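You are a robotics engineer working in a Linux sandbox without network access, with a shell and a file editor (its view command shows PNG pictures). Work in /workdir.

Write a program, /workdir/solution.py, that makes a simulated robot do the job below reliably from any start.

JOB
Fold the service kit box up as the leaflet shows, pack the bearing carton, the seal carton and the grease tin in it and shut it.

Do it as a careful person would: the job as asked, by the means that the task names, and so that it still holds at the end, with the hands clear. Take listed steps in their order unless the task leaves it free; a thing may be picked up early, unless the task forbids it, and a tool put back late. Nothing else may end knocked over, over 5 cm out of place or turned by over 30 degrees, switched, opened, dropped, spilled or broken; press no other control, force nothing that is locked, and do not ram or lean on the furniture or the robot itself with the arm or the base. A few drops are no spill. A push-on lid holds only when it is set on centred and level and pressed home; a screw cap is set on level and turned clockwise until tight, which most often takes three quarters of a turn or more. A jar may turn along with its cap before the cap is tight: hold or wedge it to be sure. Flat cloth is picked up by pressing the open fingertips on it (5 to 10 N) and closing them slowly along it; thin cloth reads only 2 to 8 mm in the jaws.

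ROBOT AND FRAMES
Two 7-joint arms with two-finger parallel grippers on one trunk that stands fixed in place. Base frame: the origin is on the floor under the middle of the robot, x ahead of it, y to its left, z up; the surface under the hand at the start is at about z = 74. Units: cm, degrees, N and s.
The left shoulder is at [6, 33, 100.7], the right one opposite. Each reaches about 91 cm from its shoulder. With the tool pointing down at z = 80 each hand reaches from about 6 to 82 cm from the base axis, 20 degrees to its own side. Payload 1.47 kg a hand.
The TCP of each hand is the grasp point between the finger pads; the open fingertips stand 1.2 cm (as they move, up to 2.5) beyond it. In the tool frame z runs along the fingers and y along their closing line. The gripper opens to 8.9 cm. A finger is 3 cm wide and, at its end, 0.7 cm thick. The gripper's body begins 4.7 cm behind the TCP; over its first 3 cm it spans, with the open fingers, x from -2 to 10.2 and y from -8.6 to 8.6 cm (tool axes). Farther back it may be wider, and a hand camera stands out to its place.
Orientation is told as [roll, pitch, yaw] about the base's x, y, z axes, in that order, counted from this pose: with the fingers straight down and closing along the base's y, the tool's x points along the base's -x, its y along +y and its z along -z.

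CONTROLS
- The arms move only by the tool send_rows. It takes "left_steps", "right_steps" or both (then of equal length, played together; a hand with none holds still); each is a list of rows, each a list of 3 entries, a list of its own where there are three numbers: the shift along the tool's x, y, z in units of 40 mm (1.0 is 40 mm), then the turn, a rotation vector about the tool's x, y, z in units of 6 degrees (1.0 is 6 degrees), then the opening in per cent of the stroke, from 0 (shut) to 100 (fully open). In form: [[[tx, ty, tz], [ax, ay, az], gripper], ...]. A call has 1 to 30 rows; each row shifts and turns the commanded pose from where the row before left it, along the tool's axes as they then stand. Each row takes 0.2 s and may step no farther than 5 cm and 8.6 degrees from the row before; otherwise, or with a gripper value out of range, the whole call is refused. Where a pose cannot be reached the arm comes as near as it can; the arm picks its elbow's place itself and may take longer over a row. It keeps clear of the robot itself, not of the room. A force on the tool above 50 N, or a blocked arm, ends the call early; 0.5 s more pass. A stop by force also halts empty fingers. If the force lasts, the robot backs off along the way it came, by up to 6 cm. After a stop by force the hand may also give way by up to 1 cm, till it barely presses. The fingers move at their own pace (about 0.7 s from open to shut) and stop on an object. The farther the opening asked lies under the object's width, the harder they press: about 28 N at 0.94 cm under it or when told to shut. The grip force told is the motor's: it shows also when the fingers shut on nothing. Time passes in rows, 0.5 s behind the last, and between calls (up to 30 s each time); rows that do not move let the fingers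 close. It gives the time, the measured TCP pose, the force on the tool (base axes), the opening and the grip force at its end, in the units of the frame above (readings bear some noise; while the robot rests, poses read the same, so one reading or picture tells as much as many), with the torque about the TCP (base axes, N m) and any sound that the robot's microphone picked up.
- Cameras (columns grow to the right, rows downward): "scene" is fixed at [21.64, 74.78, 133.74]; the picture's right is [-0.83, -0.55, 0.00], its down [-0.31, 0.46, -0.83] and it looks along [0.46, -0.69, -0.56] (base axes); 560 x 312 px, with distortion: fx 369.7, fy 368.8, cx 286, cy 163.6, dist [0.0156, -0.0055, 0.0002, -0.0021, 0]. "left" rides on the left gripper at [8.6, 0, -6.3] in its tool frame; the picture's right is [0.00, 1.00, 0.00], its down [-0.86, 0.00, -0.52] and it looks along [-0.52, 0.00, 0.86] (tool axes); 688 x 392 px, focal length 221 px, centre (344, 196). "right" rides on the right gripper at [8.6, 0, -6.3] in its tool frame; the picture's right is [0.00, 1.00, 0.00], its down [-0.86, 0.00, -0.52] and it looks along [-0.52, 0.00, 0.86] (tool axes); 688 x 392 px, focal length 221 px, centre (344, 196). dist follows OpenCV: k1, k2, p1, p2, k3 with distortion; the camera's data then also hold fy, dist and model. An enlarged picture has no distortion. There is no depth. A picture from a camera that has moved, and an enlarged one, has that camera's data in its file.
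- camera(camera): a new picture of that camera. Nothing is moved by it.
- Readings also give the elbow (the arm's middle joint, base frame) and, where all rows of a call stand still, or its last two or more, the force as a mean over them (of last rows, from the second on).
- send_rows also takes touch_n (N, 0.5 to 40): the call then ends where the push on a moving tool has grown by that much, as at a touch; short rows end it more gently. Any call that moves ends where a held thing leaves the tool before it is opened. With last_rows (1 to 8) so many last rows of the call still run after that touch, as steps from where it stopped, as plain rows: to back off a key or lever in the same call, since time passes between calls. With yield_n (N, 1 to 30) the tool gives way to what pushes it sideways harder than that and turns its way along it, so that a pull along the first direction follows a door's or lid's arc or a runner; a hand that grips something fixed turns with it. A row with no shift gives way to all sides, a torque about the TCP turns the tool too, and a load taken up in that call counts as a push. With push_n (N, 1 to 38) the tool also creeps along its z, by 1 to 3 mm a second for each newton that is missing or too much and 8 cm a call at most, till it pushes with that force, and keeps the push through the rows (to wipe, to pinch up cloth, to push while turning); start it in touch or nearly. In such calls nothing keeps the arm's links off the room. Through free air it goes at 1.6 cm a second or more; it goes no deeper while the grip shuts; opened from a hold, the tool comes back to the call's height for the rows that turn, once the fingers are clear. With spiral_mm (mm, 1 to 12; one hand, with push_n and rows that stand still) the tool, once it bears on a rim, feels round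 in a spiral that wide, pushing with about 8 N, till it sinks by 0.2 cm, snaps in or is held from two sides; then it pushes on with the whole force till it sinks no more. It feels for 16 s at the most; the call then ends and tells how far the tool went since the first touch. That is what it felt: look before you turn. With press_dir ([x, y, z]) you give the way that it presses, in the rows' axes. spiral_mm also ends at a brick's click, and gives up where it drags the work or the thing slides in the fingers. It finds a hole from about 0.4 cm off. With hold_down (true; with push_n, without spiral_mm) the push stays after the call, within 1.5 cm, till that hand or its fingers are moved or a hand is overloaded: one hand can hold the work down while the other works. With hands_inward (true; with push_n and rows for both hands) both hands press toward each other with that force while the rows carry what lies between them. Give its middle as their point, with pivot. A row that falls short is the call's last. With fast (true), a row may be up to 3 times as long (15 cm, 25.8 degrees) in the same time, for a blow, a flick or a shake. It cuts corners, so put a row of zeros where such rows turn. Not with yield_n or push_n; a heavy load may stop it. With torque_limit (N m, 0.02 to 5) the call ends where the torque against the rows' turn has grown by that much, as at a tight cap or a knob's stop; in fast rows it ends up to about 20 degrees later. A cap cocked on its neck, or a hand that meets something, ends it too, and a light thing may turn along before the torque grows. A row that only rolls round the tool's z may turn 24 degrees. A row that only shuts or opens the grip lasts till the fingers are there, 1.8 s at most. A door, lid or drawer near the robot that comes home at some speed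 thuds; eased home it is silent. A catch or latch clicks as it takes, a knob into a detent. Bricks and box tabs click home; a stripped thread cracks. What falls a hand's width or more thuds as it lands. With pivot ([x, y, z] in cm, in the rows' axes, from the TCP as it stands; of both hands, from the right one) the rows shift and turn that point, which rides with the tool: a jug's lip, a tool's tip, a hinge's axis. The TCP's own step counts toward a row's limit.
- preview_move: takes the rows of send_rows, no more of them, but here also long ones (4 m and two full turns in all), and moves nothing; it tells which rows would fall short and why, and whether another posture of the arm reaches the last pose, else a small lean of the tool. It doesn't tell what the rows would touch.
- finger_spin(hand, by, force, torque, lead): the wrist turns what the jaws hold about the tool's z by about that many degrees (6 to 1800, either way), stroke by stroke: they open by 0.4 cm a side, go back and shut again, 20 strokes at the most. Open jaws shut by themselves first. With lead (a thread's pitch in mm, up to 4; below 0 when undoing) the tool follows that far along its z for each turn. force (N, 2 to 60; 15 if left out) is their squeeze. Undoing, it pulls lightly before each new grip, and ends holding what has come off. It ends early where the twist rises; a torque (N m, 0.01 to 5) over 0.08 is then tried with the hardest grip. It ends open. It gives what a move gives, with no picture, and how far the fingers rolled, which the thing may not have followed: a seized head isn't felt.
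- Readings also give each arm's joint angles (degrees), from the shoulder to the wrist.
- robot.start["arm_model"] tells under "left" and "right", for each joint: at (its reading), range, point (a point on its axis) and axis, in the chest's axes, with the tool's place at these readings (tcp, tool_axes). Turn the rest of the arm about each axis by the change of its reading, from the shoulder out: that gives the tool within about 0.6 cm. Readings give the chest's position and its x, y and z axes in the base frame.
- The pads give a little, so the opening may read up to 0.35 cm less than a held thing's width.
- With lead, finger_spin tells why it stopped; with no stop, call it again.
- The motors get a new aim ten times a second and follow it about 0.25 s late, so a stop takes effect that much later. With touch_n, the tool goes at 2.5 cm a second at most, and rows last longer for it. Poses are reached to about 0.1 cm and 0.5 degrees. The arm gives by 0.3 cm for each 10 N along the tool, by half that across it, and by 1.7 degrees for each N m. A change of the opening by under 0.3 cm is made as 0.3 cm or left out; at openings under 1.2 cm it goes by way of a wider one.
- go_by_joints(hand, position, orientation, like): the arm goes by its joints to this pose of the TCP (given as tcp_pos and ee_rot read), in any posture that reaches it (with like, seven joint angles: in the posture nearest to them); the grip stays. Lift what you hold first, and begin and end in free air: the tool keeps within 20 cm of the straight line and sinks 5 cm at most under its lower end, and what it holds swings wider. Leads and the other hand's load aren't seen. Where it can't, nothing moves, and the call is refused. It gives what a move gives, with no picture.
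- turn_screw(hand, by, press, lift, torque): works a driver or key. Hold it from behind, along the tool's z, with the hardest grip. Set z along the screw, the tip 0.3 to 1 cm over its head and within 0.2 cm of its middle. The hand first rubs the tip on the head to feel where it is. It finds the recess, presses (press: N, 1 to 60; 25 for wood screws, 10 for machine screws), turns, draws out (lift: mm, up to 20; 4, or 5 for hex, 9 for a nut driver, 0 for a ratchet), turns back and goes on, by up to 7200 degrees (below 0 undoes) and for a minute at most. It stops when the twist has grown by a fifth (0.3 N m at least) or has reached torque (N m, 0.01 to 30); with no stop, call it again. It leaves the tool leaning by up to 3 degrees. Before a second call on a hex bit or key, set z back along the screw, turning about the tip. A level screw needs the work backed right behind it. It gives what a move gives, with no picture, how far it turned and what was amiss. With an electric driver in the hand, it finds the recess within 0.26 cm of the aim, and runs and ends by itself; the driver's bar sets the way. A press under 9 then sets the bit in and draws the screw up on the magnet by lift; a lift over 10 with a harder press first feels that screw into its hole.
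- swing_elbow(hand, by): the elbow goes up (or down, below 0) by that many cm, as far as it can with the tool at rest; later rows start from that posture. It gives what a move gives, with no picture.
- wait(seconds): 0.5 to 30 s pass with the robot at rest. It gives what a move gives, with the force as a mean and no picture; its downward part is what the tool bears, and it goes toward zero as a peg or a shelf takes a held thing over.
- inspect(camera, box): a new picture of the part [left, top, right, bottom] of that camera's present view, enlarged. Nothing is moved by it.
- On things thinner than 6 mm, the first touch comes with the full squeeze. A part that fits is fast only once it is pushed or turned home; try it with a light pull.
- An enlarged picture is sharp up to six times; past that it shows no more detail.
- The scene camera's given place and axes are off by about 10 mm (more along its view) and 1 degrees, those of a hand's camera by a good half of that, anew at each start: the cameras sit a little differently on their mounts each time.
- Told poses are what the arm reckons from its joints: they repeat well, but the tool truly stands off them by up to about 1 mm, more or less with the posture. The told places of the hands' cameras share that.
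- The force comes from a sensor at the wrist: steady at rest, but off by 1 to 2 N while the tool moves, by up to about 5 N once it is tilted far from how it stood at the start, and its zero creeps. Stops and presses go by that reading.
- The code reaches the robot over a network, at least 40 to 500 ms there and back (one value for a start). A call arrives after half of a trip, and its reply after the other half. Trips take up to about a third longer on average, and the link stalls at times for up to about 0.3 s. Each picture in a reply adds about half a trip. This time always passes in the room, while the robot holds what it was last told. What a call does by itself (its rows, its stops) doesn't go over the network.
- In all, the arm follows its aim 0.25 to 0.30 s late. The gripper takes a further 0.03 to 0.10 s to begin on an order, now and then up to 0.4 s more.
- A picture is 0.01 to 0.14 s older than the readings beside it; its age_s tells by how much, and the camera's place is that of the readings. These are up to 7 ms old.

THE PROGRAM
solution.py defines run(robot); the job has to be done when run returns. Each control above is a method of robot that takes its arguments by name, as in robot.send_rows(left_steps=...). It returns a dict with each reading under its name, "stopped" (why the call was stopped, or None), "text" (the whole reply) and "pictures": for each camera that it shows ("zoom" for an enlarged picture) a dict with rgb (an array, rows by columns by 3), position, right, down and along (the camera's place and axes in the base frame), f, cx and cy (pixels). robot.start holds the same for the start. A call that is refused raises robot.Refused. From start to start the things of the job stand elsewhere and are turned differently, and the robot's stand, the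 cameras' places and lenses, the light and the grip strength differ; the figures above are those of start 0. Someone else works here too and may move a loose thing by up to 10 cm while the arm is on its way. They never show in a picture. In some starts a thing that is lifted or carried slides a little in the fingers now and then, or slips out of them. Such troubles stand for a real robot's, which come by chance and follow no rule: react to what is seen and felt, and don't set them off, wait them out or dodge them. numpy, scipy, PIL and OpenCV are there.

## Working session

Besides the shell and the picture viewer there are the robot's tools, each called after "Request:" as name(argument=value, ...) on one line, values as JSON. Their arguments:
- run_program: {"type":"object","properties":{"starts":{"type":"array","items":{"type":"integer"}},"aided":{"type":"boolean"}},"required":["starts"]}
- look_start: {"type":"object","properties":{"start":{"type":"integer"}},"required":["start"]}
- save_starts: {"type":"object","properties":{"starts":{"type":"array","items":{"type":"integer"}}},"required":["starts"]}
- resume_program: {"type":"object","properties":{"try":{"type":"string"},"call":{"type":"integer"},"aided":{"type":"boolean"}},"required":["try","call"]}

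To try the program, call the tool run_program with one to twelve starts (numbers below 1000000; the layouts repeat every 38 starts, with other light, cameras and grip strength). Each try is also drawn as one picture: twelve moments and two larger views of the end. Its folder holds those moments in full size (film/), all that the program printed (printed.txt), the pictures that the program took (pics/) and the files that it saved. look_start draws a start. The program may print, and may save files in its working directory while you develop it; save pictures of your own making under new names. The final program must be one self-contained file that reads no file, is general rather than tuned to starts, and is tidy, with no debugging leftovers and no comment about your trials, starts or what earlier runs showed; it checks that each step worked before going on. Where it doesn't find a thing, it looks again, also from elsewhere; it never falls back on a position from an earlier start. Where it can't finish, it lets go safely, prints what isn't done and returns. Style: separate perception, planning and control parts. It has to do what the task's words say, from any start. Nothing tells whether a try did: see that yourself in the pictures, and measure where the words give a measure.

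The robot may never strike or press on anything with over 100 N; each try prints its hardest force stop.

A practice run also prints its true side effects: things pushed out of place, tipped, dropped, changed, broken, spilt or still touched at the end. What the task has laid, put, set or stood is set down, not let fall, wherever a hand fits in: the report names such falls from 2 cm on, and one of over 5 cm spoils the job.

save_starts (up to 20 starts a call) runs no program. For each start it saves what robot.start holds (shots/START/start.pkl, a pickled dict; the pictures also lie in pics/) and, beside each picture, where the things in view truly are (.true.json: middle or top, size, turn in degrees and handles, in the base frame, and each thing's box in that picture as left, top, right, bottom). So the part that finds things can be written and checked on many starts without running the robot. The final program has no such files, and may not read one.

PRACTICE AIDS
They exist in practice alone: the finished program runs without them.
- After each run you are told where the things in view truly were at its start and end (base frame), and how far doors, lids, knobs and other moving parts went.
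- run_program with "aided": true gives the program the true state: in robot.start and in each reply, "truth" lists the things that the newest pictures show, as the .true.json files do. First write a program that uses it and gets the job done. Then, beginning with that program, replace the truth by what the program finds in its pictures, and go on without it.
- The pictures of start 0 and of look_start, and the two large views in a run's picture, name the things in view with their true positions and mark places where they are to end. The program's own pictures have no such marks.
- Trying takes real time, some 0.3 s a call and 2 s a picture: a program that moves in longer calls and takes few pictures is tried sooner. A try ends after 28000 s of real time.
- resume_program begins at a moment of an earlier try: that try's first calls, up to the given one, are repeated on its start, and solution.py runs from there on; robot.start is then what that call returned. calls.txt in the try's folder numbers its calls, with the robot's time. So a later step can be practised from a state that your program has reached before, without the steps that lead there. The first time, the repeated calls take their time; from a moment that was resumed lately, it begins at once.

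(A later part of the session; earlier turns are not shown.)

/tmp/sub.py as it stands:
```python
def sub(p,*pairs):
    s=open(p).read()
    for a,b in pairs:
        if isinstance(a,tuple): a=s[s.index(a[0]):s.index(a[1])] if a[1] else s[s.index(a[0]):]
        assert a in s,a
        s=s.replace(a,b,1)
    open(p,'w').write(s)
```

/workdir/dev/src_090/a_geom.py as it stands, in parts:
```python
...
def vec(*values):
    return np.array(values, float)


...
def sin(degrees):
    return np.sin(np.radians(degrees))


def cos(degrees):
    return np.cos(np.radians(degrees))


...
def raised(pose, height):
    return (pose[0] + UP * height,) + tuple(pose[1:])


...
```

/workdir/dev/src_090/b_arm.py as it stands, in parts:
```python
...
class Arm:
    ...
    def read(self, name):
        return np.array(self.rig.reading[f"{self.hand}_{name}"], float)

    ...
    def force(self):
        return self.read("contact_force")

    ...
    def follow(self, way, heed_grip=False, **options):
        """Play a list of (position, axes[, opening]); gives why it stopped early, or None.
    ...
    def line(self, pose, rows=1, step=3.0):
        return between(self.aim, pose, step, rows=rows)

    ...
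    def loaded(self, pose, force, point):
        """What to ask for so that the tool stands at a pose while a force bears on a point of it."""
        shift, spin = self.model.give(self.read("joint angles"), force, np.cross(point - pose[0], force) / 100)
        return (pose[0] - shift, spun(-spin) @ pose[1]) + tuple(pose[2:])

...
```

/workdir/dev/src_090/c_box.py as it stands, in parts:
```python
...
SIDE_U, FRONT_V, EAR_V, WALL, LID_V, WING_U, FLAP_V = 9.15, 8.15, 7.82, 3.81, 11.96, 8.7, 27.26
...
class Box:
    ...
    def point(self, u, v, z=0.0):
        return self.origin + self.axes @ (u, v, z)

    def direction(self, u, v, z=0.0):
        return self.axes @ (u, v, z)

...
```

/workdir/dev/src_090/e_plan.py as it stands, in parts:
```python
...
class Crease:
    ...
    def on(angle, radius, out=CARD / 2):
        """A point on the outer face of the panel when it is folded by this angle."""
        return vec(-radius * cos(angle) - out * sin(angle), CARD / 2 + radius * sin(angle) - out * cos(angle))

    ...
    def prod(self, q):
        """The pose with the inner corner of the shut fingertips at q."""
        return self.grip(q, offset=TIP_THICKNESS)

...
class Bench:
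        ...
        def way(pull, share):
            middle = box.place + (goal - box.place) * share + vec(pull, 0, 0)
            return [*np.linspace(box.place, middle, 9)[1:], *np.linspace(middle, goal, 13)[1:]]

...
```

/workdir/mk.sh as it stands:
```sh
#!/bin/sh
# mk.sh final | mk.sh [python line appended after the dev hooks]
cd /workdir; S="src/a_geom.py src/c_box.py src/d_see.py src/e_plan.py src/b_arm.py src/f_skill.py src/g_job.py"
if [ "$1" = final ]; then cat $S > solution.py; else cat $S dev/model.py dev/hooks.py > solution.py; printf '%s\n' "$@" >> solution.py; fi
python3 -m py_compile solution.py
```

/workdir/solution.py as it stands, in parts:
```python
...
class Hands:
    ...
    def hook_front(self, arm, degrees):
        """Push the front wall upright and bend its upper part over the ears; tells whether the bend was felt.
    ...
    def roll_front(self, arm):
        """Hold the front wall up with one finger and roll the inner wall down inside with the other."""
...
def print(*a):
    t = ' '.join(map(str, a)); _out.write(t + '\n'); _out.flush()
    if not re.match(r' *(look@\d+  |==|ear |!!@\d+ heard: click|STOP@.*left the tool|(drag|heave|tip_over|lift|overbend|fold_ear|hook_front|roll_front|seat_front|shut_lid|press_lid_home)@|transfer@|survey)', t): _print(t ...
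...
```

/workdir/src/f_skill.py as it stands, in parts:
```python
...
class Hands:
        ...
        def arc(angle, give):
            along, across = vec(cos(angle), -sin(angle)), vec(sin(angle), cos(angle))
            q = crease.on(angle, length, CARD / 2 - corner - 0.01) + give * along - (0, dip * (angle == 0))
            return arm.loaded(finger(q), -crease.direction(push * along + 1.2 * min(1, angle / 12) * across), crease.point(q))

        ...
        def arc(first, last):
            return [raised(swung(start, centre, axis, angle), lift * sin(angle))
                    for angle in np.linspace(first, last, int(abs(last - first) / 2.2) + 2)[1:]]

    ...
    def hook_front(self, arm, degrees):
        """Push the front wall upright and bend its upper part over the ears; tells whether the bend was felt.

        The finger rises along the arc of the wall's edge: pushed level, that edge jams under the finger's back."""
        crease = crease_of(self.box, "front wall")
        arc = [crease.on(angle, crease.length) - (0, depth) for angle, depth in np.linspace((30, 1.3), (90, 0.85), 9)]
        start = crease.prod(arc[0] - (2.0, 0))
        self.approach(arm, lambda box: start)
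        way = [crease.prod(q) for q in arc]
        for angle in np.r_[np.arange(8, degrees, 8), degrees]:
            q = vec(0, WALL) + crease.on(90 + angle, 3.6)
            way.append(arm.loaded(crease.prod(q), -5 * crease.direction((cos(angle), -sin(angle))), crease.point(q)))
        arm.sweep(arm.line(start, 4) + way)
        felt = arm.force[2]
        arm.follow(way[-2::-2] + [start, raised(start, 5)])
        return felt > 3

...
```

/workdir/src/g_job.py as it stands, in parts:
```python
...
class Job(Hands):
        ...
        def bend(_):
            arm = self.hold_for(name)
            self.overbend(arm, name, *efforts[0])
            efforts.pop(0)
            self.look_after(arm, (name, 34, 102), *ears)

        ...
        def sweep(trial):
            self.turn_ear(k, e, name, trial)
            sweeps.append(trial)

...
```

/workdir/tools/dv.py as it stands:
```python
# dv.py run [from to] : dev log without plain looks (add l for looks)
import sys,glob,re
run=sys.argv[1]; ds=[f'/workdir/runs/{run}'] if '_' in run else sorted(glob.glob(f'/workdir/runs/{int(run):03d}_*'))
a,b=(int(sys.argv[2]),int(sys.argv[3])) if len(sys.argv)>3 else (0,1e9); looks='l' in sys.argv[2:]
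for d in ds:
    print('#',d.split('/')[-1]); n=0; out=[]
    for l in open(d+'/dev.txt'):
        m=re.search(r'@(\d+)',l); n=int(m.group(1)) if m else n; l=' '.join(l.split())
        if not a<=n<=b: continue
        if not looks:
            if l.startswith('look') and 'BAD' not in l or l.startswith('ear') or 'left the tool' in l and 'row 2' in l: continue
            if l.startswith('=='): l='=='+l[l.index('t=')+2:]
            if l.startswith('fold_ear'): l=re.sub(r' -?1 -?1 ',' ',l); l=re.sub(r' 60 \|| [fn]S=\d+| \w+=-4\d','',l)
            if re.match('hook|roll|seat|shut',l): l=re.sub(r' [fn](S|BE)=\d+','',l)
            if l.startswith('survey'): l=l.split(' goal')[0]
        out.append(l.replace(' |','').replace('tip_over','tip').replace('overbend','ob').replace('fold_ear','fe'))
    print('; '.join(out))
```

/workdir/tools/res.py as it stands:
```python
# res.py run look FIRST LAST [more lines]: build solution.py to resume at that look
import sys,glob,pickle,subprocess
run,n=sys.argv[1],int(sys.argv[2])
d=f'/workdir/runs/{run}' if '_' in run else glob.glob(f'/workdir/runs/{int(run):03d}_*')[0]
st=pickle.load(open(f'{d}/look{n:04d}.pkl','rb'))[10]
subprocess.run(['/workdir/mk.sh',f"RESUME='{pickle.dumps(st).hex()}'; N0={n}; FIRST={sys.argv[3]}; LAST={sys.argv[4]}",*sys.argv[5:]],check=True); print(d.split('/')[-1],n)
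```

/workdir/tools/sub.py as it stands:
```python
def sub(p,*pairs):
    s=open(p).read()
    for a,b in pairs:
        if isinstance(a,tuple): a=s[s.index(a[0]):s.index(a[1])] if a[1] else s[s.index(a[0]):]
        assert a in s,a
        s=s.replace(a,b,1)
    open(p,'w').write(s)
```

```bash
cd /workdir; python - <<'E'
exec(open('tools/sub.py').read())
sub('src/f_skill.py',
('''        way = [crease.prod(q) for q in arc]
        for angle in np.r_[np.arange(8, degrees, 8), degrees]:
            q = vec(0, WALL) + crease.on(90 + angle, 3.6)
            way.append(arm.loaded(crease.prod(q), -5 * crease.direction((cos(angle), -sin(angle))), crease.point(q)))
        arm.sweep(arm.line(start, 4) + way)
        felt = arm.force[2]
        arm.follow(way[-2::-2] + [start, raised(start, 5)])
''','''        bend = []
        for angle in np.r_[np.arange(8, degrees, 8), degrees]:
            q = vec(0, WALL) + crease.on(90 + angle, 3.6)
            bend.append(arm.loaded(crease.prod(q), -5 * crease.direction((cos(angle), -sin(angle))), crease.point(q)))
        arm.sweep(arm.line(start, 4) + [crease.prod(q) for q in arc] + bend)
        felt = arm.force[2]
        arm.follow(bend[-2::-2] + [crease.prod(arc[-1] - (s, 0)) for s in range(7)])
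'''))
E
grep -n "def hook_front" -A18 src/f_skill.py; grep -B2 -A4 "^hook_front" runs/096_start127/dev.txt | cut -c1-90; ls runs/096_start127/look0*.pkl | sed 's/.*look//; s/.pkl//' | awk '$1>280 && $1<330' | tr '\n' ' '
```

```text
284:    def hook_front(self, arm, degrees):
285-        """Push the front wall upright and bend its upper part over the ears; tells whether the bend was felt.
286-
287-        The finger rises along the arc of the wall's edge: pushed level, that edge jams under the finger's back."""
288-        crease = crease_of(self.box, "front wall")
289-        arc = [crease.on(angle, crease.length) - (0, depth) for angle, depth in np.linspace((30, 1.3), (90, 0.85), 9)]
290-        start = crease.prod(arc[0] - (2.0, 0))
291-        self.approach(arm, lambda box: start)
292-        bend = []
293-        for angle in np.r_[np.arange(8, degrees, 8), degrees]:
294-            q = vec(0, WALL) + crease.on(90 + angle, 3.6)
295-            bend.append(arm.loaded(crease.prod(q), -5 * crease.direction((cos(angle), -sin(angle))), crease.point(q)))
296-        arm.sweep(arm.line(start, 4) + [crease.prod(q) for q in arc] + bend)
297-        felt = arm.force[2]
298-        arm.follow(bend[-2::-2] + [crease.prod(arc[-1] - (s, 0)) for s in range(7)])
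299-        return felt > 3
300-
301-    def roll_front(self, arm):
302-        """Hold the front wall up with one finger and roll the inner wall down inside with the other."""
lift@308 FW 3  | FW=42 
  look@310  (128, 16) [-0.12 -0.28  0.11] FW=38/42
hook_front@313 105 True | fS=90 nS=90 fFE=84 nFE=85 fBE=84 nBE=82 FW=27 WT=36 
  look@315  (109, 10) [-0.22  0.03 -0.1 ] FW=30/27 WT=30/36
   STOP@323 stopped in row 3 (left hand): the held thing left the tool; the commanded pose
roll_front@332  | fS=90 nS=90 fFE=90 nFE=90 fBE=84 nBE=82 FW=89 WT=79 IW=100 
  look@334  (128, 9) [-0.22  0.12  0.24] FW=90/89
0295 0299 0304 0310 0315 
```

```bash
cd /workdir; python tools/res.py 096_start127 310 3 4
```

```text
096_start127 310
```

Request:
resume_program(try="096_start127", call=310, aided=true)

```text
start 127: the program ran to its end; ended at 634 s after 55 calls; force stops 0; side effects: kit box is still touched; picture: runs/097_start127/film.png
truly, at the start (base frame, cm): service kit box middle [52.0, 4.1, 74.1], turned -160.0 degrees; bearing carton middle [74.5, -26.9, 74.8], turned -159.0 degrees; service kit box inside top [52.1, 3.9, 74.3], turned -160.0 degrees; seal carton middle [54.2, -39.5, 74.8], turned 130.0 degrees; grease tin middle [67.9, 38.0, 74.9], turned -82.0 degrees; service kit box lid flap middle [62.1, -22.9, 74.1], turned to 0.0 degrees (shut 90.0, open 0.0); service kit box right lid wing middle [49.5, -18.1, 74.1], turned to 0.0 degrees (shut 90.0, open 0.0); service kit box inner wall middle [47.0, 17.7, 74.1], turned to 0.0 degrees (shut 90.0, open 0.0); service kit box wall top middle [47.7, 15.6, 74.1], turned to 0.0 degrees (shut 90.0, open 0.0); service kit box lid middle [58.9, -14.3, 74.1], turned to 0.0 degrees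 (shut 90.0, open 0.0); service kit box front wall middle [48.5, 13.5, 74.1], turned to -0.0 degrees (shut 90.0, open 0.0); service kit box left front ear middle [58.8, 17.4, 74.1], turned to 0.0 degrees (shut 90.0, open 0.0); service kit box right front ear middle [38.1, 9.7, 74.1], turned to 0.0 degrees (shut 90.0, open 0.0); service kit box left lid wing middle [68.5, -11.1, 74.1], turned to 0.0 degrees (shut 90.0, open 0.0); service kit box right back ear middle [45.2, -9.2, 74.1], turned to 0.0 degrees (shut 90.0, open 0.0); service kit box back wall middle [55.5, -5.4, 74.1], turned to -0.0 degrees (shut 90.0, open 0.0)
truly, at the end (base frame, cm): service kit box middle [52.2, 6.1, 74.1], turned -178.0 degrees; bearing carton middle [74.5, -26.9, 74.8], turned -159.0 degrees; service kit box inside top [52.2, 5.9, 74.3], turned -178.0 degrees; seal carton middle [54.2, -39.5, 74.8], turned 130.0 degrees; grease tin middle [67.9, 38.0, 74.9], turned -82.0 degrees; service kit box back wall middle [52.6, -4.0, 74.1], turned to 0.0 degrees (shut 90.0, open 0.0); service kit box right back ear middle [45.5, -2.3, 76.0], turned to 82.3 degrees (shut 90.0, open 0.0); service kit box left back ear middle [59.5, -1.7, 76.0], turned to 83.9 degrees (shut 90.0, open 0.0); service kit box right side middle [43.0, 5.7, 76.1], turned to 90.4 degrees (shut 90.0, open 0.0); service kit box left side middle [61.3, 6.4, 76.1], turned to 90.3 degrees (shut 90.0, open 0.0); service kit box inner wall middle [51.8, 13.5, 76.1], turned to 86.2 degrees (shut 90.0, open 0.0); service kit box wall top middle [51.8, 13.9, 77.9], turned to 92.7 degrees (shut 90.0, open 0.0); service kit box front wall middle [51.8, 14.2, 76.1], turned to 89.2 degrees (shut 90.0, open 0.0); service kit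 box right front ear middle [45.1, 13.6, 76.0], turned to 89.5 degrees (shut 90.0, open 0.0); service kit box left front ear middle [58.6, 14.2, 76.0], turned to 89.5 degrees (shut 90.0, open 0.0); service kit box lid middle [53.0, -13.5, 74.2], turned to -0.0 degrees (shut 90.0, open 0.0)
truly, parts that move: service kit box lid flap turns from 90 (shut) to 0 (open) degrees: 0 at the start, 0 to 0 on the way, 0 at the end; service kit box right lid wing turns from 90 (shut) to 0 (open) degrees: 0 at the start, 0 to 3 on the way, 1.4 at the end; service kit box inner wall turns from 90 (shut) to 0 (open) degrees: 0 at the start, 0 to 109.2 on the way, 86.2 at the end; service kit box wall top turns from 90 (shut) to 0 (open) degrees: 0 at the start, 0 to 98.3 on the way, 92.7 at the end; service kit box lid turns from 90 (shut) to 0 (open) degrees: 0 at the start, 0 to 1 on the way, -0 at the end; service kit box front wall turns from 90 (shut) to 0 (open) degrees: -0 at the start, -0 to 90.7 on the way, 89.2 at the end; service kit box left front ear turns from 90 (shut) to 0 (open) degrees: 0 at the start, -78.9 to 159.5 on the way, 89.5 at the end; service kit box right front ear turns from 90 (shut) to 0 (open) degrees: 0 at the start, -78.9 to 159.7 on the way, 89.5 at the end
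The box is folded, packed and shut.
end fS=90 nS=90 fFE=90 nFE=90 fBE=84 nBE=82 FW=89 WT=93 IW=86 cpu 2
```

```bash
cd /workdir; python tools/dv.py 97 0 999 l
```

```text
# 097_start127
== roll the front wall over and lock it @310 t=549.4; look@318 (353, 6) [-0.19 -0.13 0.13]; look@327 (138, 5) [-0.16 -0.25 0.21]; hook_front@331 105 True fS=90 nS=90 fFE=87 nFE=87 fBE=84 nBE=82 FW=50 WT=48; look@333 (142, 9) [-0.25 0.07 0.26] FW=48/50 WT=44/48; STOP@341 stopped in row 3 (left hand): the held thing left the tool; the commanded pose is now the measured one; roll_front@350 fS=90 nS=90 fFE=90 nFE=90 fBE=84 nBE=82 FW=89 WT=79 IW=100; look@352 (120, 13) [-0.25 0.08 0.13] FW=90/89; !!@356 heard: click, click; seat_front@363 4.05 fS=90 nS=90 fFE=90 nFE=90 fBE=84 nBE=82 FW=89 WT=93 IW=86; look@365 (127, 10) [-0.3 0.1 0.2] FW=90/89; The box is folded, packed and shut.; end fS=90 nS=90 fFE=90 nFE=90 fBE=84 nBE=82 FW=89 WT=93 IW=86 cpu 2
```

```bash
cd /workdir; python - <<'E'
import glob,re,collections
c=collections.Counter()
for d in sorted(glob.glob('runs/0[5-9]*_start*')):
    try: dev=open(d+'/dev.txt').read()
    except: continue
    m=re.search(r'^hook_front@\d+ 105.*FW=(\d+) WT=(\d+)',dev,re.M)
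    if not m: continue
    r=re.search(r'^roll_front@.*FW=(\d+)',dev[m.end():],re.M)
    fw=int(m.group(1)); ok=bool(r and int(r.group(1))>80)
    c[('low' if fw<33 else 'mid' if fw<45 else 'high',ok)]+=1
    if not ok: print(d,fw,m.group(2),r and r.group(1))
print(sorted(c.items()))
E
./mk.sh final; python -m pyflakes solution.py 2>&1 | head; cp solution.py dev/sol_098.py; rm -rf dev/src_098; cp -r src dev/src_098; diff dev/sol_090.py solution.py; awk 'length>140' solution.py | wc -l
```

```text
runs/062_start10 34 37 49
runs/063_start30 38 43 50
runs/065_start14 38 38 50
runs/065_start17 35 37 49
runs/065_start8 34 36 52
runs/071_start113 33 37 52
runs/071_start82 38 41 52
runs/071_start84 38 38 51
runs/075_start89 38 37 51
runs/087_start97 36 38 None
[(('high', True), 5), (('low', True), 10), (('mid', False), 10), (('mid', True), 65)]
python3.13: No module named pyflakes
1404,1406c1404,1409
<         """Push the front wall upright and bend its upper part over the ears."""
<         crease, rest = crease_of(self.box, "front wall"), self.box.angles["front wall"]
<         start = crease.prod(crease.on(rest, 7.3) - (1.2, 0))
---
>         """Push the front wall upright and bend its upper part over the ears; tells whether the bend was felt.
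> 
>         The finger rises along the arc of the wall's edge: pushed level, that edge jams under the finger's back."""
>         crease = crease_of(self.box, "front wall")
>         arc = [crease.on(angle, crease.length) - (0, depth) for angle, depth in np.linspace((30, 1.3), (90, 0.85), 9)]
>         start = crease.prod(arc[0] - (2.0, 0))
1408c1411
<         way = [crease.prod(crease.on(angle, 7.3)) for angle in np.r_[np.arange(rest, 90, 8), 90]]
---
>         bend = []
1411,1413c1414,1418
<             way.append(arm.loaded(crease.prod(q), -5 * crease.direction((cos(angle), -sin(angle))), crease.point(q)))
<         arm.follow(arm.line(start, 4) + way)
<         arm.follow(way[-2::-2] + [start, raised(start, 3)])
---
>             bend.append(arm.loaded(crease.prod(q), -5 * crease.direction((cos(angle), -sin(angle))), crease.point(q)))
>         arm.sweep(arm.line(start, 4) + [crease.prod(q) for q in arc] + bend)
>         felt = arm.force[2]
>         arm.follow(bend[-2::-2] + [crease.prod(arc[-1] - (s, 0)) for s in range(7)])
>         return felt > 3
1634c1639
<         self.locked = False
---
>         self.hooked = self.locked = False
1823,1825c1828
<         def hooked():
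<             return self.angle("wall top") + self.angle("inner wall") > 26
< 
---
>         """The wall top's crease has to give first: rolled without that, the wall bends at the wrong crease."""
1831,1834c1834,1837
<         if not standing() and (trial % 3 == 2 or not hooked()):
<             self.hook_front(arm, 105 + 4 * trial)
<             self.look_after(arm, ("wall top", 0, 80), ("front wall", 22, 62))
<         if not standing():
---
>         if not standing() and (trial % 3 == 2 or not self.hooked):
>             self.hooked = self.hook_front(arm, 105 + 4 * trial) or trial > 1
>             self.look_after(arm, ("wall top", 24 if self.hooked else 0, 80), ("front wall", 22, 62))
>         if self.hooked and not standing():
0
```

Request:
run_program(starts=[143,144,145,146,147,148,149,150,151,152,153,154], aided=false)

```text
start 143: the program ran to its end; ended at 1096 s after 613 calls; force stops 0; side effects: none; picture: runs/098_start143/film.png
truly, at the start (base frame, cm): service kit box middle [43.9, 2.3, 74.1], turned -12.0 degrees; bearing carton middle [56.3, -27.4, 74.8], turned -155.0 degrees; service kit box inside top [43.9, 2.5, 74.3], turned -12.0 degrees; seal carton middle [38.6, -36.5, 74.8], turned -143.0 degrees; grease tin middle [47.3, 39.6, 74.9], turned 37.0 degrees; service kit box left back ear middle [35.2, 14.5, 74.1], turned to 0.0 degrees (shut 90.0, open 0.0); service kit box left side middle [33.1, 4.7, 74.1], turned to 0.0 degrees (shut 90.0, open 0.0); service kit box back wall middle [46.0, 12.2, 74.1], turned to -0.0 degrees (shut 90.0, open 0.0); service kit box left lid wing middle [38.2, 23.9, 74.1], turned to 0.0 degrees (shut 90.0, open 0.0); service kit box lid middle [48.1, 21.5, 74.1], turned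 to 0.0 degrees (shut 90.0, open 0.0); service kit box right front ear middle [52.5, -10.0, 74.1], turned to 0.0 degrees (shut 90.0, open 0.0); service kit box inner wall middle [40.8, -11.8, 74.1], turned to 0.0 degrees (shut 90.0, open 0.0); service kit box left front ear middle [30.9, -5.2, 74.1], turned to 0.0 degrees (shut 90.0, open 0.0); service kit box wall top middle [41.2, -9.7, 74.1], turned to 0.0 degrees (shut 90.0, open 0.0); service kit box right back ear middle [56.8, 9.7, 74.1], turned to 0.0 degrees (shut 90.0, open 0.0); service kit box front wall middle [41.7, -7.5, 74.1], turned to -0.0 degrees (shut 90.0, open 0.0)
truly, at the end (base frame, cm): service kit box inside top [42.5, -5.2, 74.3], turned -2.0 degrees; service kit box wall top middle [42.2, -13.3, 77.9], turned to 93.6 degrees (shut 90.0, open 0.0); service kit box front wall middle [42.2, -13.6, 76.1], turned to 89.2 degrees (shut 90.0, open 0.0); service kit box inner wall middle [42.2, -12.9, 76.0], turned to 85.4 degrees (shut 90.0, open 0.0); service kit box lid middle [42.5, -4.7, 77.6], turned to 95.5 degrees (shut 90.0, open 0.0); service kit box right side middle [51.6, -5.7, 76.1], turned to 89.5 degrees (shut 90.0, open 0.0); service kit box left side middle [33.3, -5.2, 76.1], turned to 90.3 degrees (shut 90.0, open 0.0); service kit box left lid wing middle [34.0, -4.7, 76.2], turned to 100.5 degrees (shut 90.0, open 0.0); service kit box back wall middle [42.7, 2.8, 76.1], turned to 86.9 degrees (shut 90.0, open 0.0); leaflet middle [73.8, 9.3, 87.3], turned -78.0 degrees
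truly, parts that move: service kit box left back ear turns from 90 (shut) to 0 (open) degrees: 0 at the start, -78.9 to 157.5 on the way, 89.3 at the end; service kit box left side turns from 90 (shut) to 0 (open) degrees: 0 at the start, 0 to 160.7 on the way, 90.3 at the end; service kit box back wall turns from 90 (shut) to 0 (open) degrees: -0 at the start, -1.5 to 90.7 on the way, 86.9 at the end; service kit box left lid wing turns from 90 (shut) to 0 (open) degrees: 0 at the start, 0 to 172 on the way, 100.5 at the end; service kit box lid turns from 90 (shut) to 0 (open) degrees: 0 at the start, -1.1 to 95.5 on the way, 95.5 at the end; service kit box right front ear turns from 90 (shut) to 0 (open) degrees: 0 at the start, -78.9 to 158.3 on the way, 89.5 at the end; service kit box inner wall turns from 90 (shut) to 0 (open) degrees: 0 at the start, 0 to 109.1 on the way, 85.4 at the end; service kit box left front ear turns from 90 (shut) to 0 (open) degrees: 0 at the start, -78.9 to 157.7 on the way, 89.5 at the end
The box is folded, packed and shut.

start 144: the program ran to its end; ended at 1304 s after 599 calls; force stops 1, the hardest at 50 N; side effects: none; picture: runs/098_start144/film.png
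truly, at the start (base frame, cm): service kit box middle [56.9, -7.7, 74.1], turned -159.0 degrees; bearing carton middle [72.9, -44.1, 74.8], turned 67.0 degrees; service kit box inside top [56.9, -7.8, 74.3], turned -159.0 degrees; seal carton middle [60.6, -49.1, 74.8], turned -49.0 degrees; grease tin middle [77.9, 17.5, 74.9], turned 57.0 degrees; service kit box right front ear middle [43.0, -2.0, 74.1], turned to 0.0 degrees (shut 90.0, open 0.0); service kit box right lid wing middle [54.4, -29.8, 74.1], turned to 0.0 degrees (shut 90.0, open 0.0); service kit box right back ear middle [50.0, -20.9, 74.1], turned to 0.0 degrees (shut 90.0, open 0.0); service kit box inner wall middle [51.8, 5.9, 74.1], turned to 0.0 degrees (shut 90.0, open 0.0); service kit box wall top middle [52.5, 3.9, 74.1], turned to 0.0 degrees (shut 90.0, open 0.0); service kit box front wall middle [53.3, 1.8, 74.1], turned to -0.0 degrees (shut 90.0, open 0.0); service kit box right side middle [46.5, -11.5, 74.1], turned to 0.0 degrees (shut 90.0, open 0.0); service kit box lid middle [63.7, -26.0, 74.1], turned to 0.0 degrees (shut 90.0, open 0.0); service kit box back wall middle [60.4, -17.1, 74.1], turned to -0.0 degrees (shut 90.0, open 0.0); service kit box lid flap middle [66.9, -34.6, 74.1], turned to 0.0 degrees (shut 90.0, open 0.0); service kit box left front ear middle [63.6, 5.7, 74.1], turned to 0.0 degrees (shut 90.0, open 0.0)
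truly, at the end (base frame, cm): service kit box inside top [55.7, 4.3, 74.3], turned -176.0 degrees; service kit box wall top middle [55.2, 12.3, 77.9], turned to 93.7 degrees (shut 90.0, open 0.0); service kit box front wall middle [55.2, 12.6, 76.1], turned to 89.2 degrees (shut 90.0, open 0.0); service kit box inner wall middle [55.2, 11.9, 76.0], turned to 85.3 degrees (shut 90.0, open 0.0); service kit box lid middle [55.7, 3.8, 77.6], turned to 95.5 degrees (shut 90.0, open 0.0); service kit box left side middle [64.8, 5.0, 76.1], turned to 90.5 degrees (shut 90.0, open 0.0); service kit box right side middle [46.6, 3.9, 76.1], turned to 90.2 degrees (shut 90.0, open 0.0); service kit box back wall middle [56.2, -3.8, 76.1], turned to 86.9 degrees (shut 90.0, open 0.0); leaflet middle [89.3, -9.4, 87.3], turned -83.0 degrees
truly, parts that move: service kit box right front ear turns from 90 (shut) to 0 (open) degrees: 0 at the start, -78.9 to 157.6 on the way, 89.5 at the end; service kit box right lid wing turns from 90 (shut) to 0 (open) degrees: 0 at the start, -0.1 to 172 on the way, 101.6 at the end; service kit box right back ear turns from 90 (shut) to 0 (open) degrees: 0 at the start, -78.9 to 157.6 on the way, 89.3 at the end; service kit box inner wall turns from 90 (shut) to 0 (open) degrees: 0 at the start, 0 to 108.6 on the way, 85.3 at the end; service kit box wall top turns from 90 (shut) to 0 (open) degrees: 0 at the start, 0 to 98.5 on the way, 93.7 at the end; service kit box front wall turns from 90 (shut) to 0 (open) degrees: -0 at the start, -0 to 90.7 on the way, 89.2 at the end; service kit box right side turns from 90 (shut) to 0 (open) degrees: 0 at the start, 0 to 160.8 on the way, 90.2 at the end; service kit box lid turns from 90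 (shut) to 0 (open) degrees: 0 at the start, -1.1 to 95.5 on the way, 95.5 at the end
The box is folded, packed and shut.

start 145: the program ran to its end; ended at 1320 s after 652 calls; force stops 0; side effects: none; picture: runs/098_start145/film.png
truly, at the start (base frame, cm): service kit box middle [53.5, -0.6, 74.1], turned 23.0 degrees; bearing carton middle [50.7, -29.6, 74.8], turned 51.0 degrees; service kit box inside top [53.4, -0.4, 74.3], turned 23.0 degrees; seal carton middle [63.8, -23.7, 74.8], turned -129.0 degrees; grease tin middle [46.4, 35.7, 74.9], turned 31.0 degrees; service kit box left front ear middle [47.2, -14.2, 74.1], turned to 0.0 degrees (shut 90.0, open 0.0); service kit box lid middle [46.0, 17.6, 74.1], turned to 0.0 degrees (shut 90.0, open 0.0); service kit box left lid wing middle [36.5, 14.0, 74.1], turned to 0.0 degrees (shut 90.0, open 0.0); service kit box lid flap middle [42.5, 26.0, 74.1], turned to 0.0 degrees (shut 90.0, open 0.0); service kit box left side middle [43.3, -4.8, 74.1], turned to 0.0 degrees (shut 90.0, open 0.0); service kit box back wall middle [49.6, 8.8, 74.1], turned to -0.0 degrees (shut 90.0, open 0.0); service kit box right lid wing middle [55.2, 21.7, 74.1], turned to 0.0 degrees (shut 90.0, open 0.0); service kit box left back ear middle [39.5, 4.5, 74.1], turned to 0.0 degrees (shut 90.0, open 0.0); service kit box wall top middle [58.2, -11.9, 74.1], turned to 0.0 degrees (shut 90.0, open 0.0); service kit box front wall middle [57.3, -9.9, 74.1], turned to -0.0 degrees (shut 90.0, open 0.0); service kit box inner wall middle [59.0, -14.0, 74.1], turned to 0.0 degrees (shut 90.0, open 0.0)
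truly, at the end (base frame, cm): service kit box inside top [52.0, -4.8, 74.3], turned 0.0 degrees; service kit box wall top middle [52.0, -12.9, 77.9], turned to 93.8 degrees (shut 90.0, open 0.0); service kit box front wall middle [52.0, -13.2, 76.1], turned to 89.2 degrees (shut 90.0, open 0.0); service kit box inner wall middle [52.0, -12.5, 76.0], turned to 85.2 degrees (shut 90.0, open 0.0); service kit box lid middle [52.0, -4.3, 77.6], turned to 95.5 degrees (shut 90.0, open 0.0); service kit box left side middle [42.8, -5.0, 76.1], turned to 89.5 degrees (shut 90.0, open 0.0); service kit box right side middle [61.1, -5.0, 76.1], turned to 90.4 degrees (shut 90.0, open 0.0); service kit box back wall middle [52.0, 3.3, 76.1], turned to 86.9 degrees (shut 90.0, open 0.0); leaflet middle [82.6, 2.6, 87.3], turned -82.0 degrees
truly, parts that move: service kit box left front ear turns from 90 (shut) to 0 (open) degrees: 0 at the start, -78.9 to 155.9 on the way, 89.5 at the end; service kit box lid turns from 90 (shut) to 0 (open) degrees: 0 at the start, -0.9 to 95.5 on the way, 95.5 at the end; service kit box left lid wing turns from 90 (shut) to 0 (open) degrees: 0 at the start, 0 to 172 on the way, 101.6 at the end; service kit box lid flap turns from 90 (shut) to 0 (open) degrees: 0 at the start, -0.1 to 102 on the way, 83.8 at the end; service kit box left side turns from 90 (shut) to 0 (open) degrees: 0 at the start, 0 to 160.8 on the way, 89.5 at the end; service kit box back wall turns from 90 (shut) to 0 (open) degrees: -0 at the start, -1.4 to 90.7 on the way, 86.9 at the end; service kit box right lid wing turns from 90 (shut) to 0 (open) degrees: 0 at the start, -0.1 to 172 on the way, 100 at the end; service kit box left back ear turns from 90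 (shut) to 0 (open) degrees: 0 at the start, -78.9 to 157.1 on the way, 89.2 at the end
The box is folded, packed and shut.

start 146: the program ran to its end; ended at 1247 s after 617 calls; force stops 0; side effects: none; picture: runs/098_start146/film.png
truly, at the start (base frame, cm): service kit box middle [55.3, -0.6, 74.1], turned 25.0 degrees; bearing carton middle [70.5, -36.1, 74.8], turned 99.0 degrees; service kit box inside top [55.3, -0.5, 74.3], turned 25.0 degrees; seal carton middle [60.8, -27.7, 74.8], turned 54.0 degrees; grease tin middle [52.5, 41.7, 74.9], turned -91.0 degrees; service kit box lid middle [47.1, 17.2, 74.1], turned to 0.0 degrees (shut 90.0, open 0.0); service kit box left lid wing middle [37.8, 13.2, 74.1], turned to 0.0 degrees (shut 90.0, open 0.0); service kit box back wall middle [51.1, 8.5, 74.1], turned to -0.0 degrees (shut 90.0, open 0.0); service kit box lid flap middle [43.3, 25.4, 74.1], turned to 0.0 degrees (shut 90.0, open 0.0); service kit box left back ear middle [41.1, 3.8, 74.1], turned to 0.0 degrees (shut 90.0, open 0.0); service kit box right lid wing middle [56.2, 21.7, 74.1], turned to 0.0 degrees (shut 90.0, open 0.0); service kit box right back ear middle [61.1, 13.1, 74.1], turned to 0.0 degrees (shut 90.0, open 0.0); service kit box left side middle [45.3, -5.3, 74.1], turned to 0.0 degrees (shut 90.0, open 0.0); service kit box left front ear middle [49.6, -14.5, 74.1], turned to 0.0 degrees (shut 90.0, open 0.0); service kit box right side middle [65.4, 4.0, 74.1], turned to 0.0 degrees (shut 90.0, open 0.0); service kit box front wall middle [59.6, -9.8, 74.1], turned to -0.0 degrees (shut 90.0, open 0.0)
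truly, at the end (base frame, cm): service kit box inside top [51.7, -5.0, 74.3], turned 3.0 degrees; service kit box wall top middle [52.2, -13.0, 77.9], turned to 92.1 degrees (shut 90.0, open 0.0); service kit box front wall middle [52.2, -13.4, 76.1], turned to 89.2 degrees (shut 90.0, open 0.0); service kit box inner wall middle [52.1, -12.7, 76.1], turned to 86.9 degrees (shut 90.0, open 0.0); service kit box lid middle [51.7, -4.6, 77.6], turned to 94.4 degrees (shut 90.0, open 0.0); service kit box left side middle [42.6, -5.7, 76.1], turned to 89.4 degrees (shut 90.0, open 0.0); service kit box right side middle [60.9, -4.7, 76.1], turned to 89.4 degrees (shut 90.0, open 0.0); service kit box back wall middle [51.2, 3.0, 76.1], turned to 88.1 degrees (shut 90.0, open 0.0); leaflet middle [84.7, 10.6, 87.3], turned -75.0 degrees
truly, parts that move: service kit box lid turns from 90 (shut) to 0 (open) degrees: 0 at the start, -1.1 to 94.4 on the way, 94.4 at the end; service kit box left lid wing turns from 90 (shut) to 0 (open) degrees: 0 at the start, 0 to 172 on the way, 101.2 at the end; service kit box back wall turns from 90 (shut) to 0 (open) degrees: -0 at the start, -1.2 to 90.7 on the way, 88.1 at the end; service kit box lid flap turns from 90 (shut) to 0 (open) degrees: 0 at the start, -0.1 to 99.9 on the way, 85.2 at the end; service kit box left back ear turns from 90 (shut) to 0 (open) degrees: 0 at the start, -78.9 to 158.1 on the way, 89.3 at the end; service kit box right lid wing turns from 90 (shut) to 0 (open) degrees: 0 at the start, -0.1 to 172 on the way, 100 at the end; service kit box right back ear turns from 90 (shut) to 0 (open) degrees: 0 at the start, -78.9 to 159.3 on the way, 89.3 at the end; service kit box left side turns from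 90 (shut) to 0 (open) degrees: 0 at the start, 0 to 160.6 on the way, 89.4 at the end
The box is folded, packed and shut.

start 147: the program ran to its end; ended at 1219 s after 667 calls; force stops 0; side effects: none; picture: runs/098_start147/film.png
truly, at the start (base frame, cm): service kit box middle [53.2, -4.5, 74.1], turned -7.0 degrees; bearing carton middle [48.8, -34.0, 74.8], turned 114.0 degrees; service kit box inside top [53.3, -4.3, 74.3], turned -7.0 degrees; seal carton middle [58.8, -47.4, 74.8], turned 176.0 degrees; grease tin middle [73.7, 26.6, 74.9], turned 94.0 degrees; service kit box back wall middle [54.4, 5.6, 74.1], turned to -0.0 degrees (shut 90.0, open 0.0); service kit box left back ear middle [43.5, 6.8, 74.1], turned to 0.0 degrees (shut 90.0, open 0.0); service kit box lid middle [55.6, 15.0, 74.1], turned to 0.0 degrees (shut 90.0, open 0.0); service kit box left lid wing middle [45.5, 16.5, 74.1], turned to 0.0 degrees (shut 90.0, open 0.0); service kit box left side middle [42.3, -3.1, 74.1], turned to 0.0 degrees (shut 90.0, open 0.0); service kit box lid flap middle [56.6, 24.1, 74.1], turned to 0.0 degrees (shut 90.0, open 0.0); service kit box right lid wing middle [65.7, 14.1, 74.1], turned to 0.0 degrees (shut 90.0, open 0.0); service kit box right back ear middle [65.4, 4.2, 74.1], turned to 0.0 degrees (shut 90.0, open 0.0); service kit box right side middle [64.2, -5.8, 74.1], turned to 0.0 degrees (shut 90.0, open 0.0); service kit box left front ear middle [41.1, -13.2, 74.1], turned to 0.0 degrees (shut 90.0, open 0.0); service kit box front wall middle [52.1, -14.5, 74.1], turned to -0.0 degrees (shut 90.0, open 0.0)
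truly, at the end (base frame, cm): service kit box inside top [53.8, -5.6, 74.3], turned -2.0 degrees; service kit box wall top middle [53.6, -13.6, 77.9], turned to 93.7 degrees (shut 90.0, open 0.0); service kit box front wall middle [53.6, -14.0, 76.1], turned to 89.2 degrees (shut 90.0, open 0.0); service kit box inner wall middle [53.6, -13.2, 76.0], turned to 85.2 degrees (shut 90.0, open 0.0); service kit box lid middle [53.9, -5.1, 77.6], turned to 95.5 degrees (shut 90.0, open 0.0); service kit box right side middle [63.0, -6.1, 76.1], turned to 90.0 degrees (shut 90.0, open 0.0); service kit box left side middle [44.7, -5.5, 76.1], turned to 90.9 degrees (shut 90.0, open 0.0); service kit box back wall middle [54.1, 2.5, 76.1], turned to 86.9 degrees (shut 90.0, open 0.0); leaflet middle [90.1, -3.4, 87.3], turned -72.0 degrees
truly, parts that move: service kit box back wall turns from 90 (shut) to 0 (open) degrees: -0 at the start, -1.2 to 90.7 on the way, 86.9 at the end; service kit box left back ear turns from 90 (shut) to 0 (open) degrees: 0 at the start, -78.9 to 158.4 on the way, 89.3 at the end; service kit box lid turns from 90 (shut) to 0 (open) degrees: 0 at the start, -1.1 to 95.5 on the way, 95.5 at the end; service kit box left lid wing turns from 90 (shut) to 0 (open) degrees: 0 at the start, -0.1 to 172 on the way, 101 at the end; service kit box left side turns from 90 (shut) to 0 (open) degrees: 0 at the start, 0 to 160.9 on the way, 90.9 at the end; service kit box lid flap turns from 90 (shut) to 0 (open) degrees: 0 at the start, -0.1 to 101.6 on the way, 83.8 at the end; service kit box right lid wing turns from 90 (shut) to 0 (open) degrees: 0 at the start, -0.1 to 172 on the way, 99.6 at the end; service kit box right back ear turns from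 90 (shut) to 0 (open) degrees: 0 at the start, -78.9 to 158.9 on the way, 89.3 at the end
The box is folded, packed and shut.

start 148: the program ran to its end; ended at 1294 s after 678 calls; force stops 0; side effects: none; picture: runs/098_start148/film.png
truly, at the start (base frame, cm): service kit box middle [56.6, -7.5, 74.1], turned 150.0 degrees; bearing carton middle [68.3, -30.0, 74.8], turned -168.0 degrees; service kit box inside top [56.6, -7.6, 74.3], turned 150.0 degrees; seal carton middle [53.5, -46.6, 74.8], turned -6.0 degrees; grease tin middle [52.7, 31.8, 74.9], turned 48.0 degrees; service kit box left lid wing middle [55.6, -29.8, 74.1], turned to 0.0 degrees (shut 90.0, open 0.0); service kit box lid flap middle [42.4, -32.4, 74.1], turned to 0.0 degrees (shut 90.0, open 0.0); service kit box lid middle [46.9, -24.5, 74.1], turned to 0.0 degrees (shut 90.0, open 0.0); service kit box right front ear middle [52.1, 6.8, 74.1], turned to 0.0 degrees (shut 90.0, open 0.0); service kit box left back ear middle [61.3, -21.6, 74.1], turned to 0.0 degrees (shut 90.0, open 0.0); service kit box right side middle [47.0, -2.0, 74.1], turned to 0.0 degrees (shut 90.0, open 0.0); service kit box back wall middle [51.6, -16.2, 74.1], turned to -0.0 degrees (shut 90.0, open 0.0); service kit box right lid wing middle [38.0, -19.7, 74.1], turned to 0.0 degrees (shut 90.0, open 0.0); service kit box front wall middle [61.6, 1.3, 74.1], turned to -0.0 degrees (shut 90.0, open 0.0); service kit box wall top middle [62.7, 3.2, 74.1], turned to 0.0 degrees (shut 90.0, open 0.0); service kit box inner wall middle [63.8, 5.1, 74.1], turned to 0.0 degrees (shut 90.0, open 0.0)
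truly, at the end (base frame, cm): service kit box middle [54.0, 5.4, 74.1], turned 178.0 degrees; service kit box inside top [54.0, 5.2, 74.3], turned 178.0 degrees; service kit box wall top middle [54.2, 13.2, 77.9], turned to 92.7 degrees (shut 90.0, open 0.0); service kit box front wall middle [54.2, 13.6, 76.1], turned to 89.2 degrees (shut 90.0, open 0.0); service kit box inner wall middle [54.2, 12.8, 76.1], turned to 86.3 degrees (shut 90.0, open 0.0); service kit box lid middle [54.0, 4.8, 77.6], turned to 94.1 degrees (shut 90.0, open 0.0); service kit box right side middle [44.8, 5.7, 76.1], turned to 89.3 degrees (shut 90.0, open 0.0); service kit box left side middle [63.2, 5.1, 76.1], turned to 89.4 degrees (shut 90.0, open 0.0); service kit box back wall middle [53.7, -2.8, 76.1], turned to 88.3 degrees (shut 90.0, open 0.0); leaflet middle [89.9, -14.6, 87.3], turned -81.0 degrees
truly, parts that move: service kit box left lid wing turns from 90 (shut) to 0 (open) degrees: 0 at the start, -0.1 to 172 on the way, 99.8 at the end; service kit box lid flap turns from 90 (shut) to 0 (open) degrees: 0 at the start, -0.1 to 103.3 on the way, 85.6 at the end; service kit box lid turns from 90 (shut) to 0 (open) degrees: 0 at the start, -1.1 to 94.1 on the way, 94.1 at the end; service kit box right front ear turns from 90 (shut) to 0 (open) degrees: 0 at the start, -78.9 to 159.1 on the way, 89.5 at the end; service kit box left back ear turns from 90 (shut) to 0 (open) degrees: 0 at the start, -78.9 to 158.3 on the way, 89.3 at the end; service kit box right side turns from 90 (shut) to 0 (open) degrees: 0 at the start, 0 to 160.7 on the way, 89.3 at the end; service kit box back wall turns from 90 (shut) to 0 (open) degrees: -0 at the start, -1.5 to 90.7 on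 the way, 88.3 at the end; service kit box right lid wing turns from 90 (shut) to 0 (open) degrees: 0 at the start, 0 to 172 on the way, 101.1 at the end
The box is folded, packed and shut.

start 149: the program ran to its end; ended at 1259 s after 636 calls; force stops 0; side effects: none; picture: runs/098_start149/film.png
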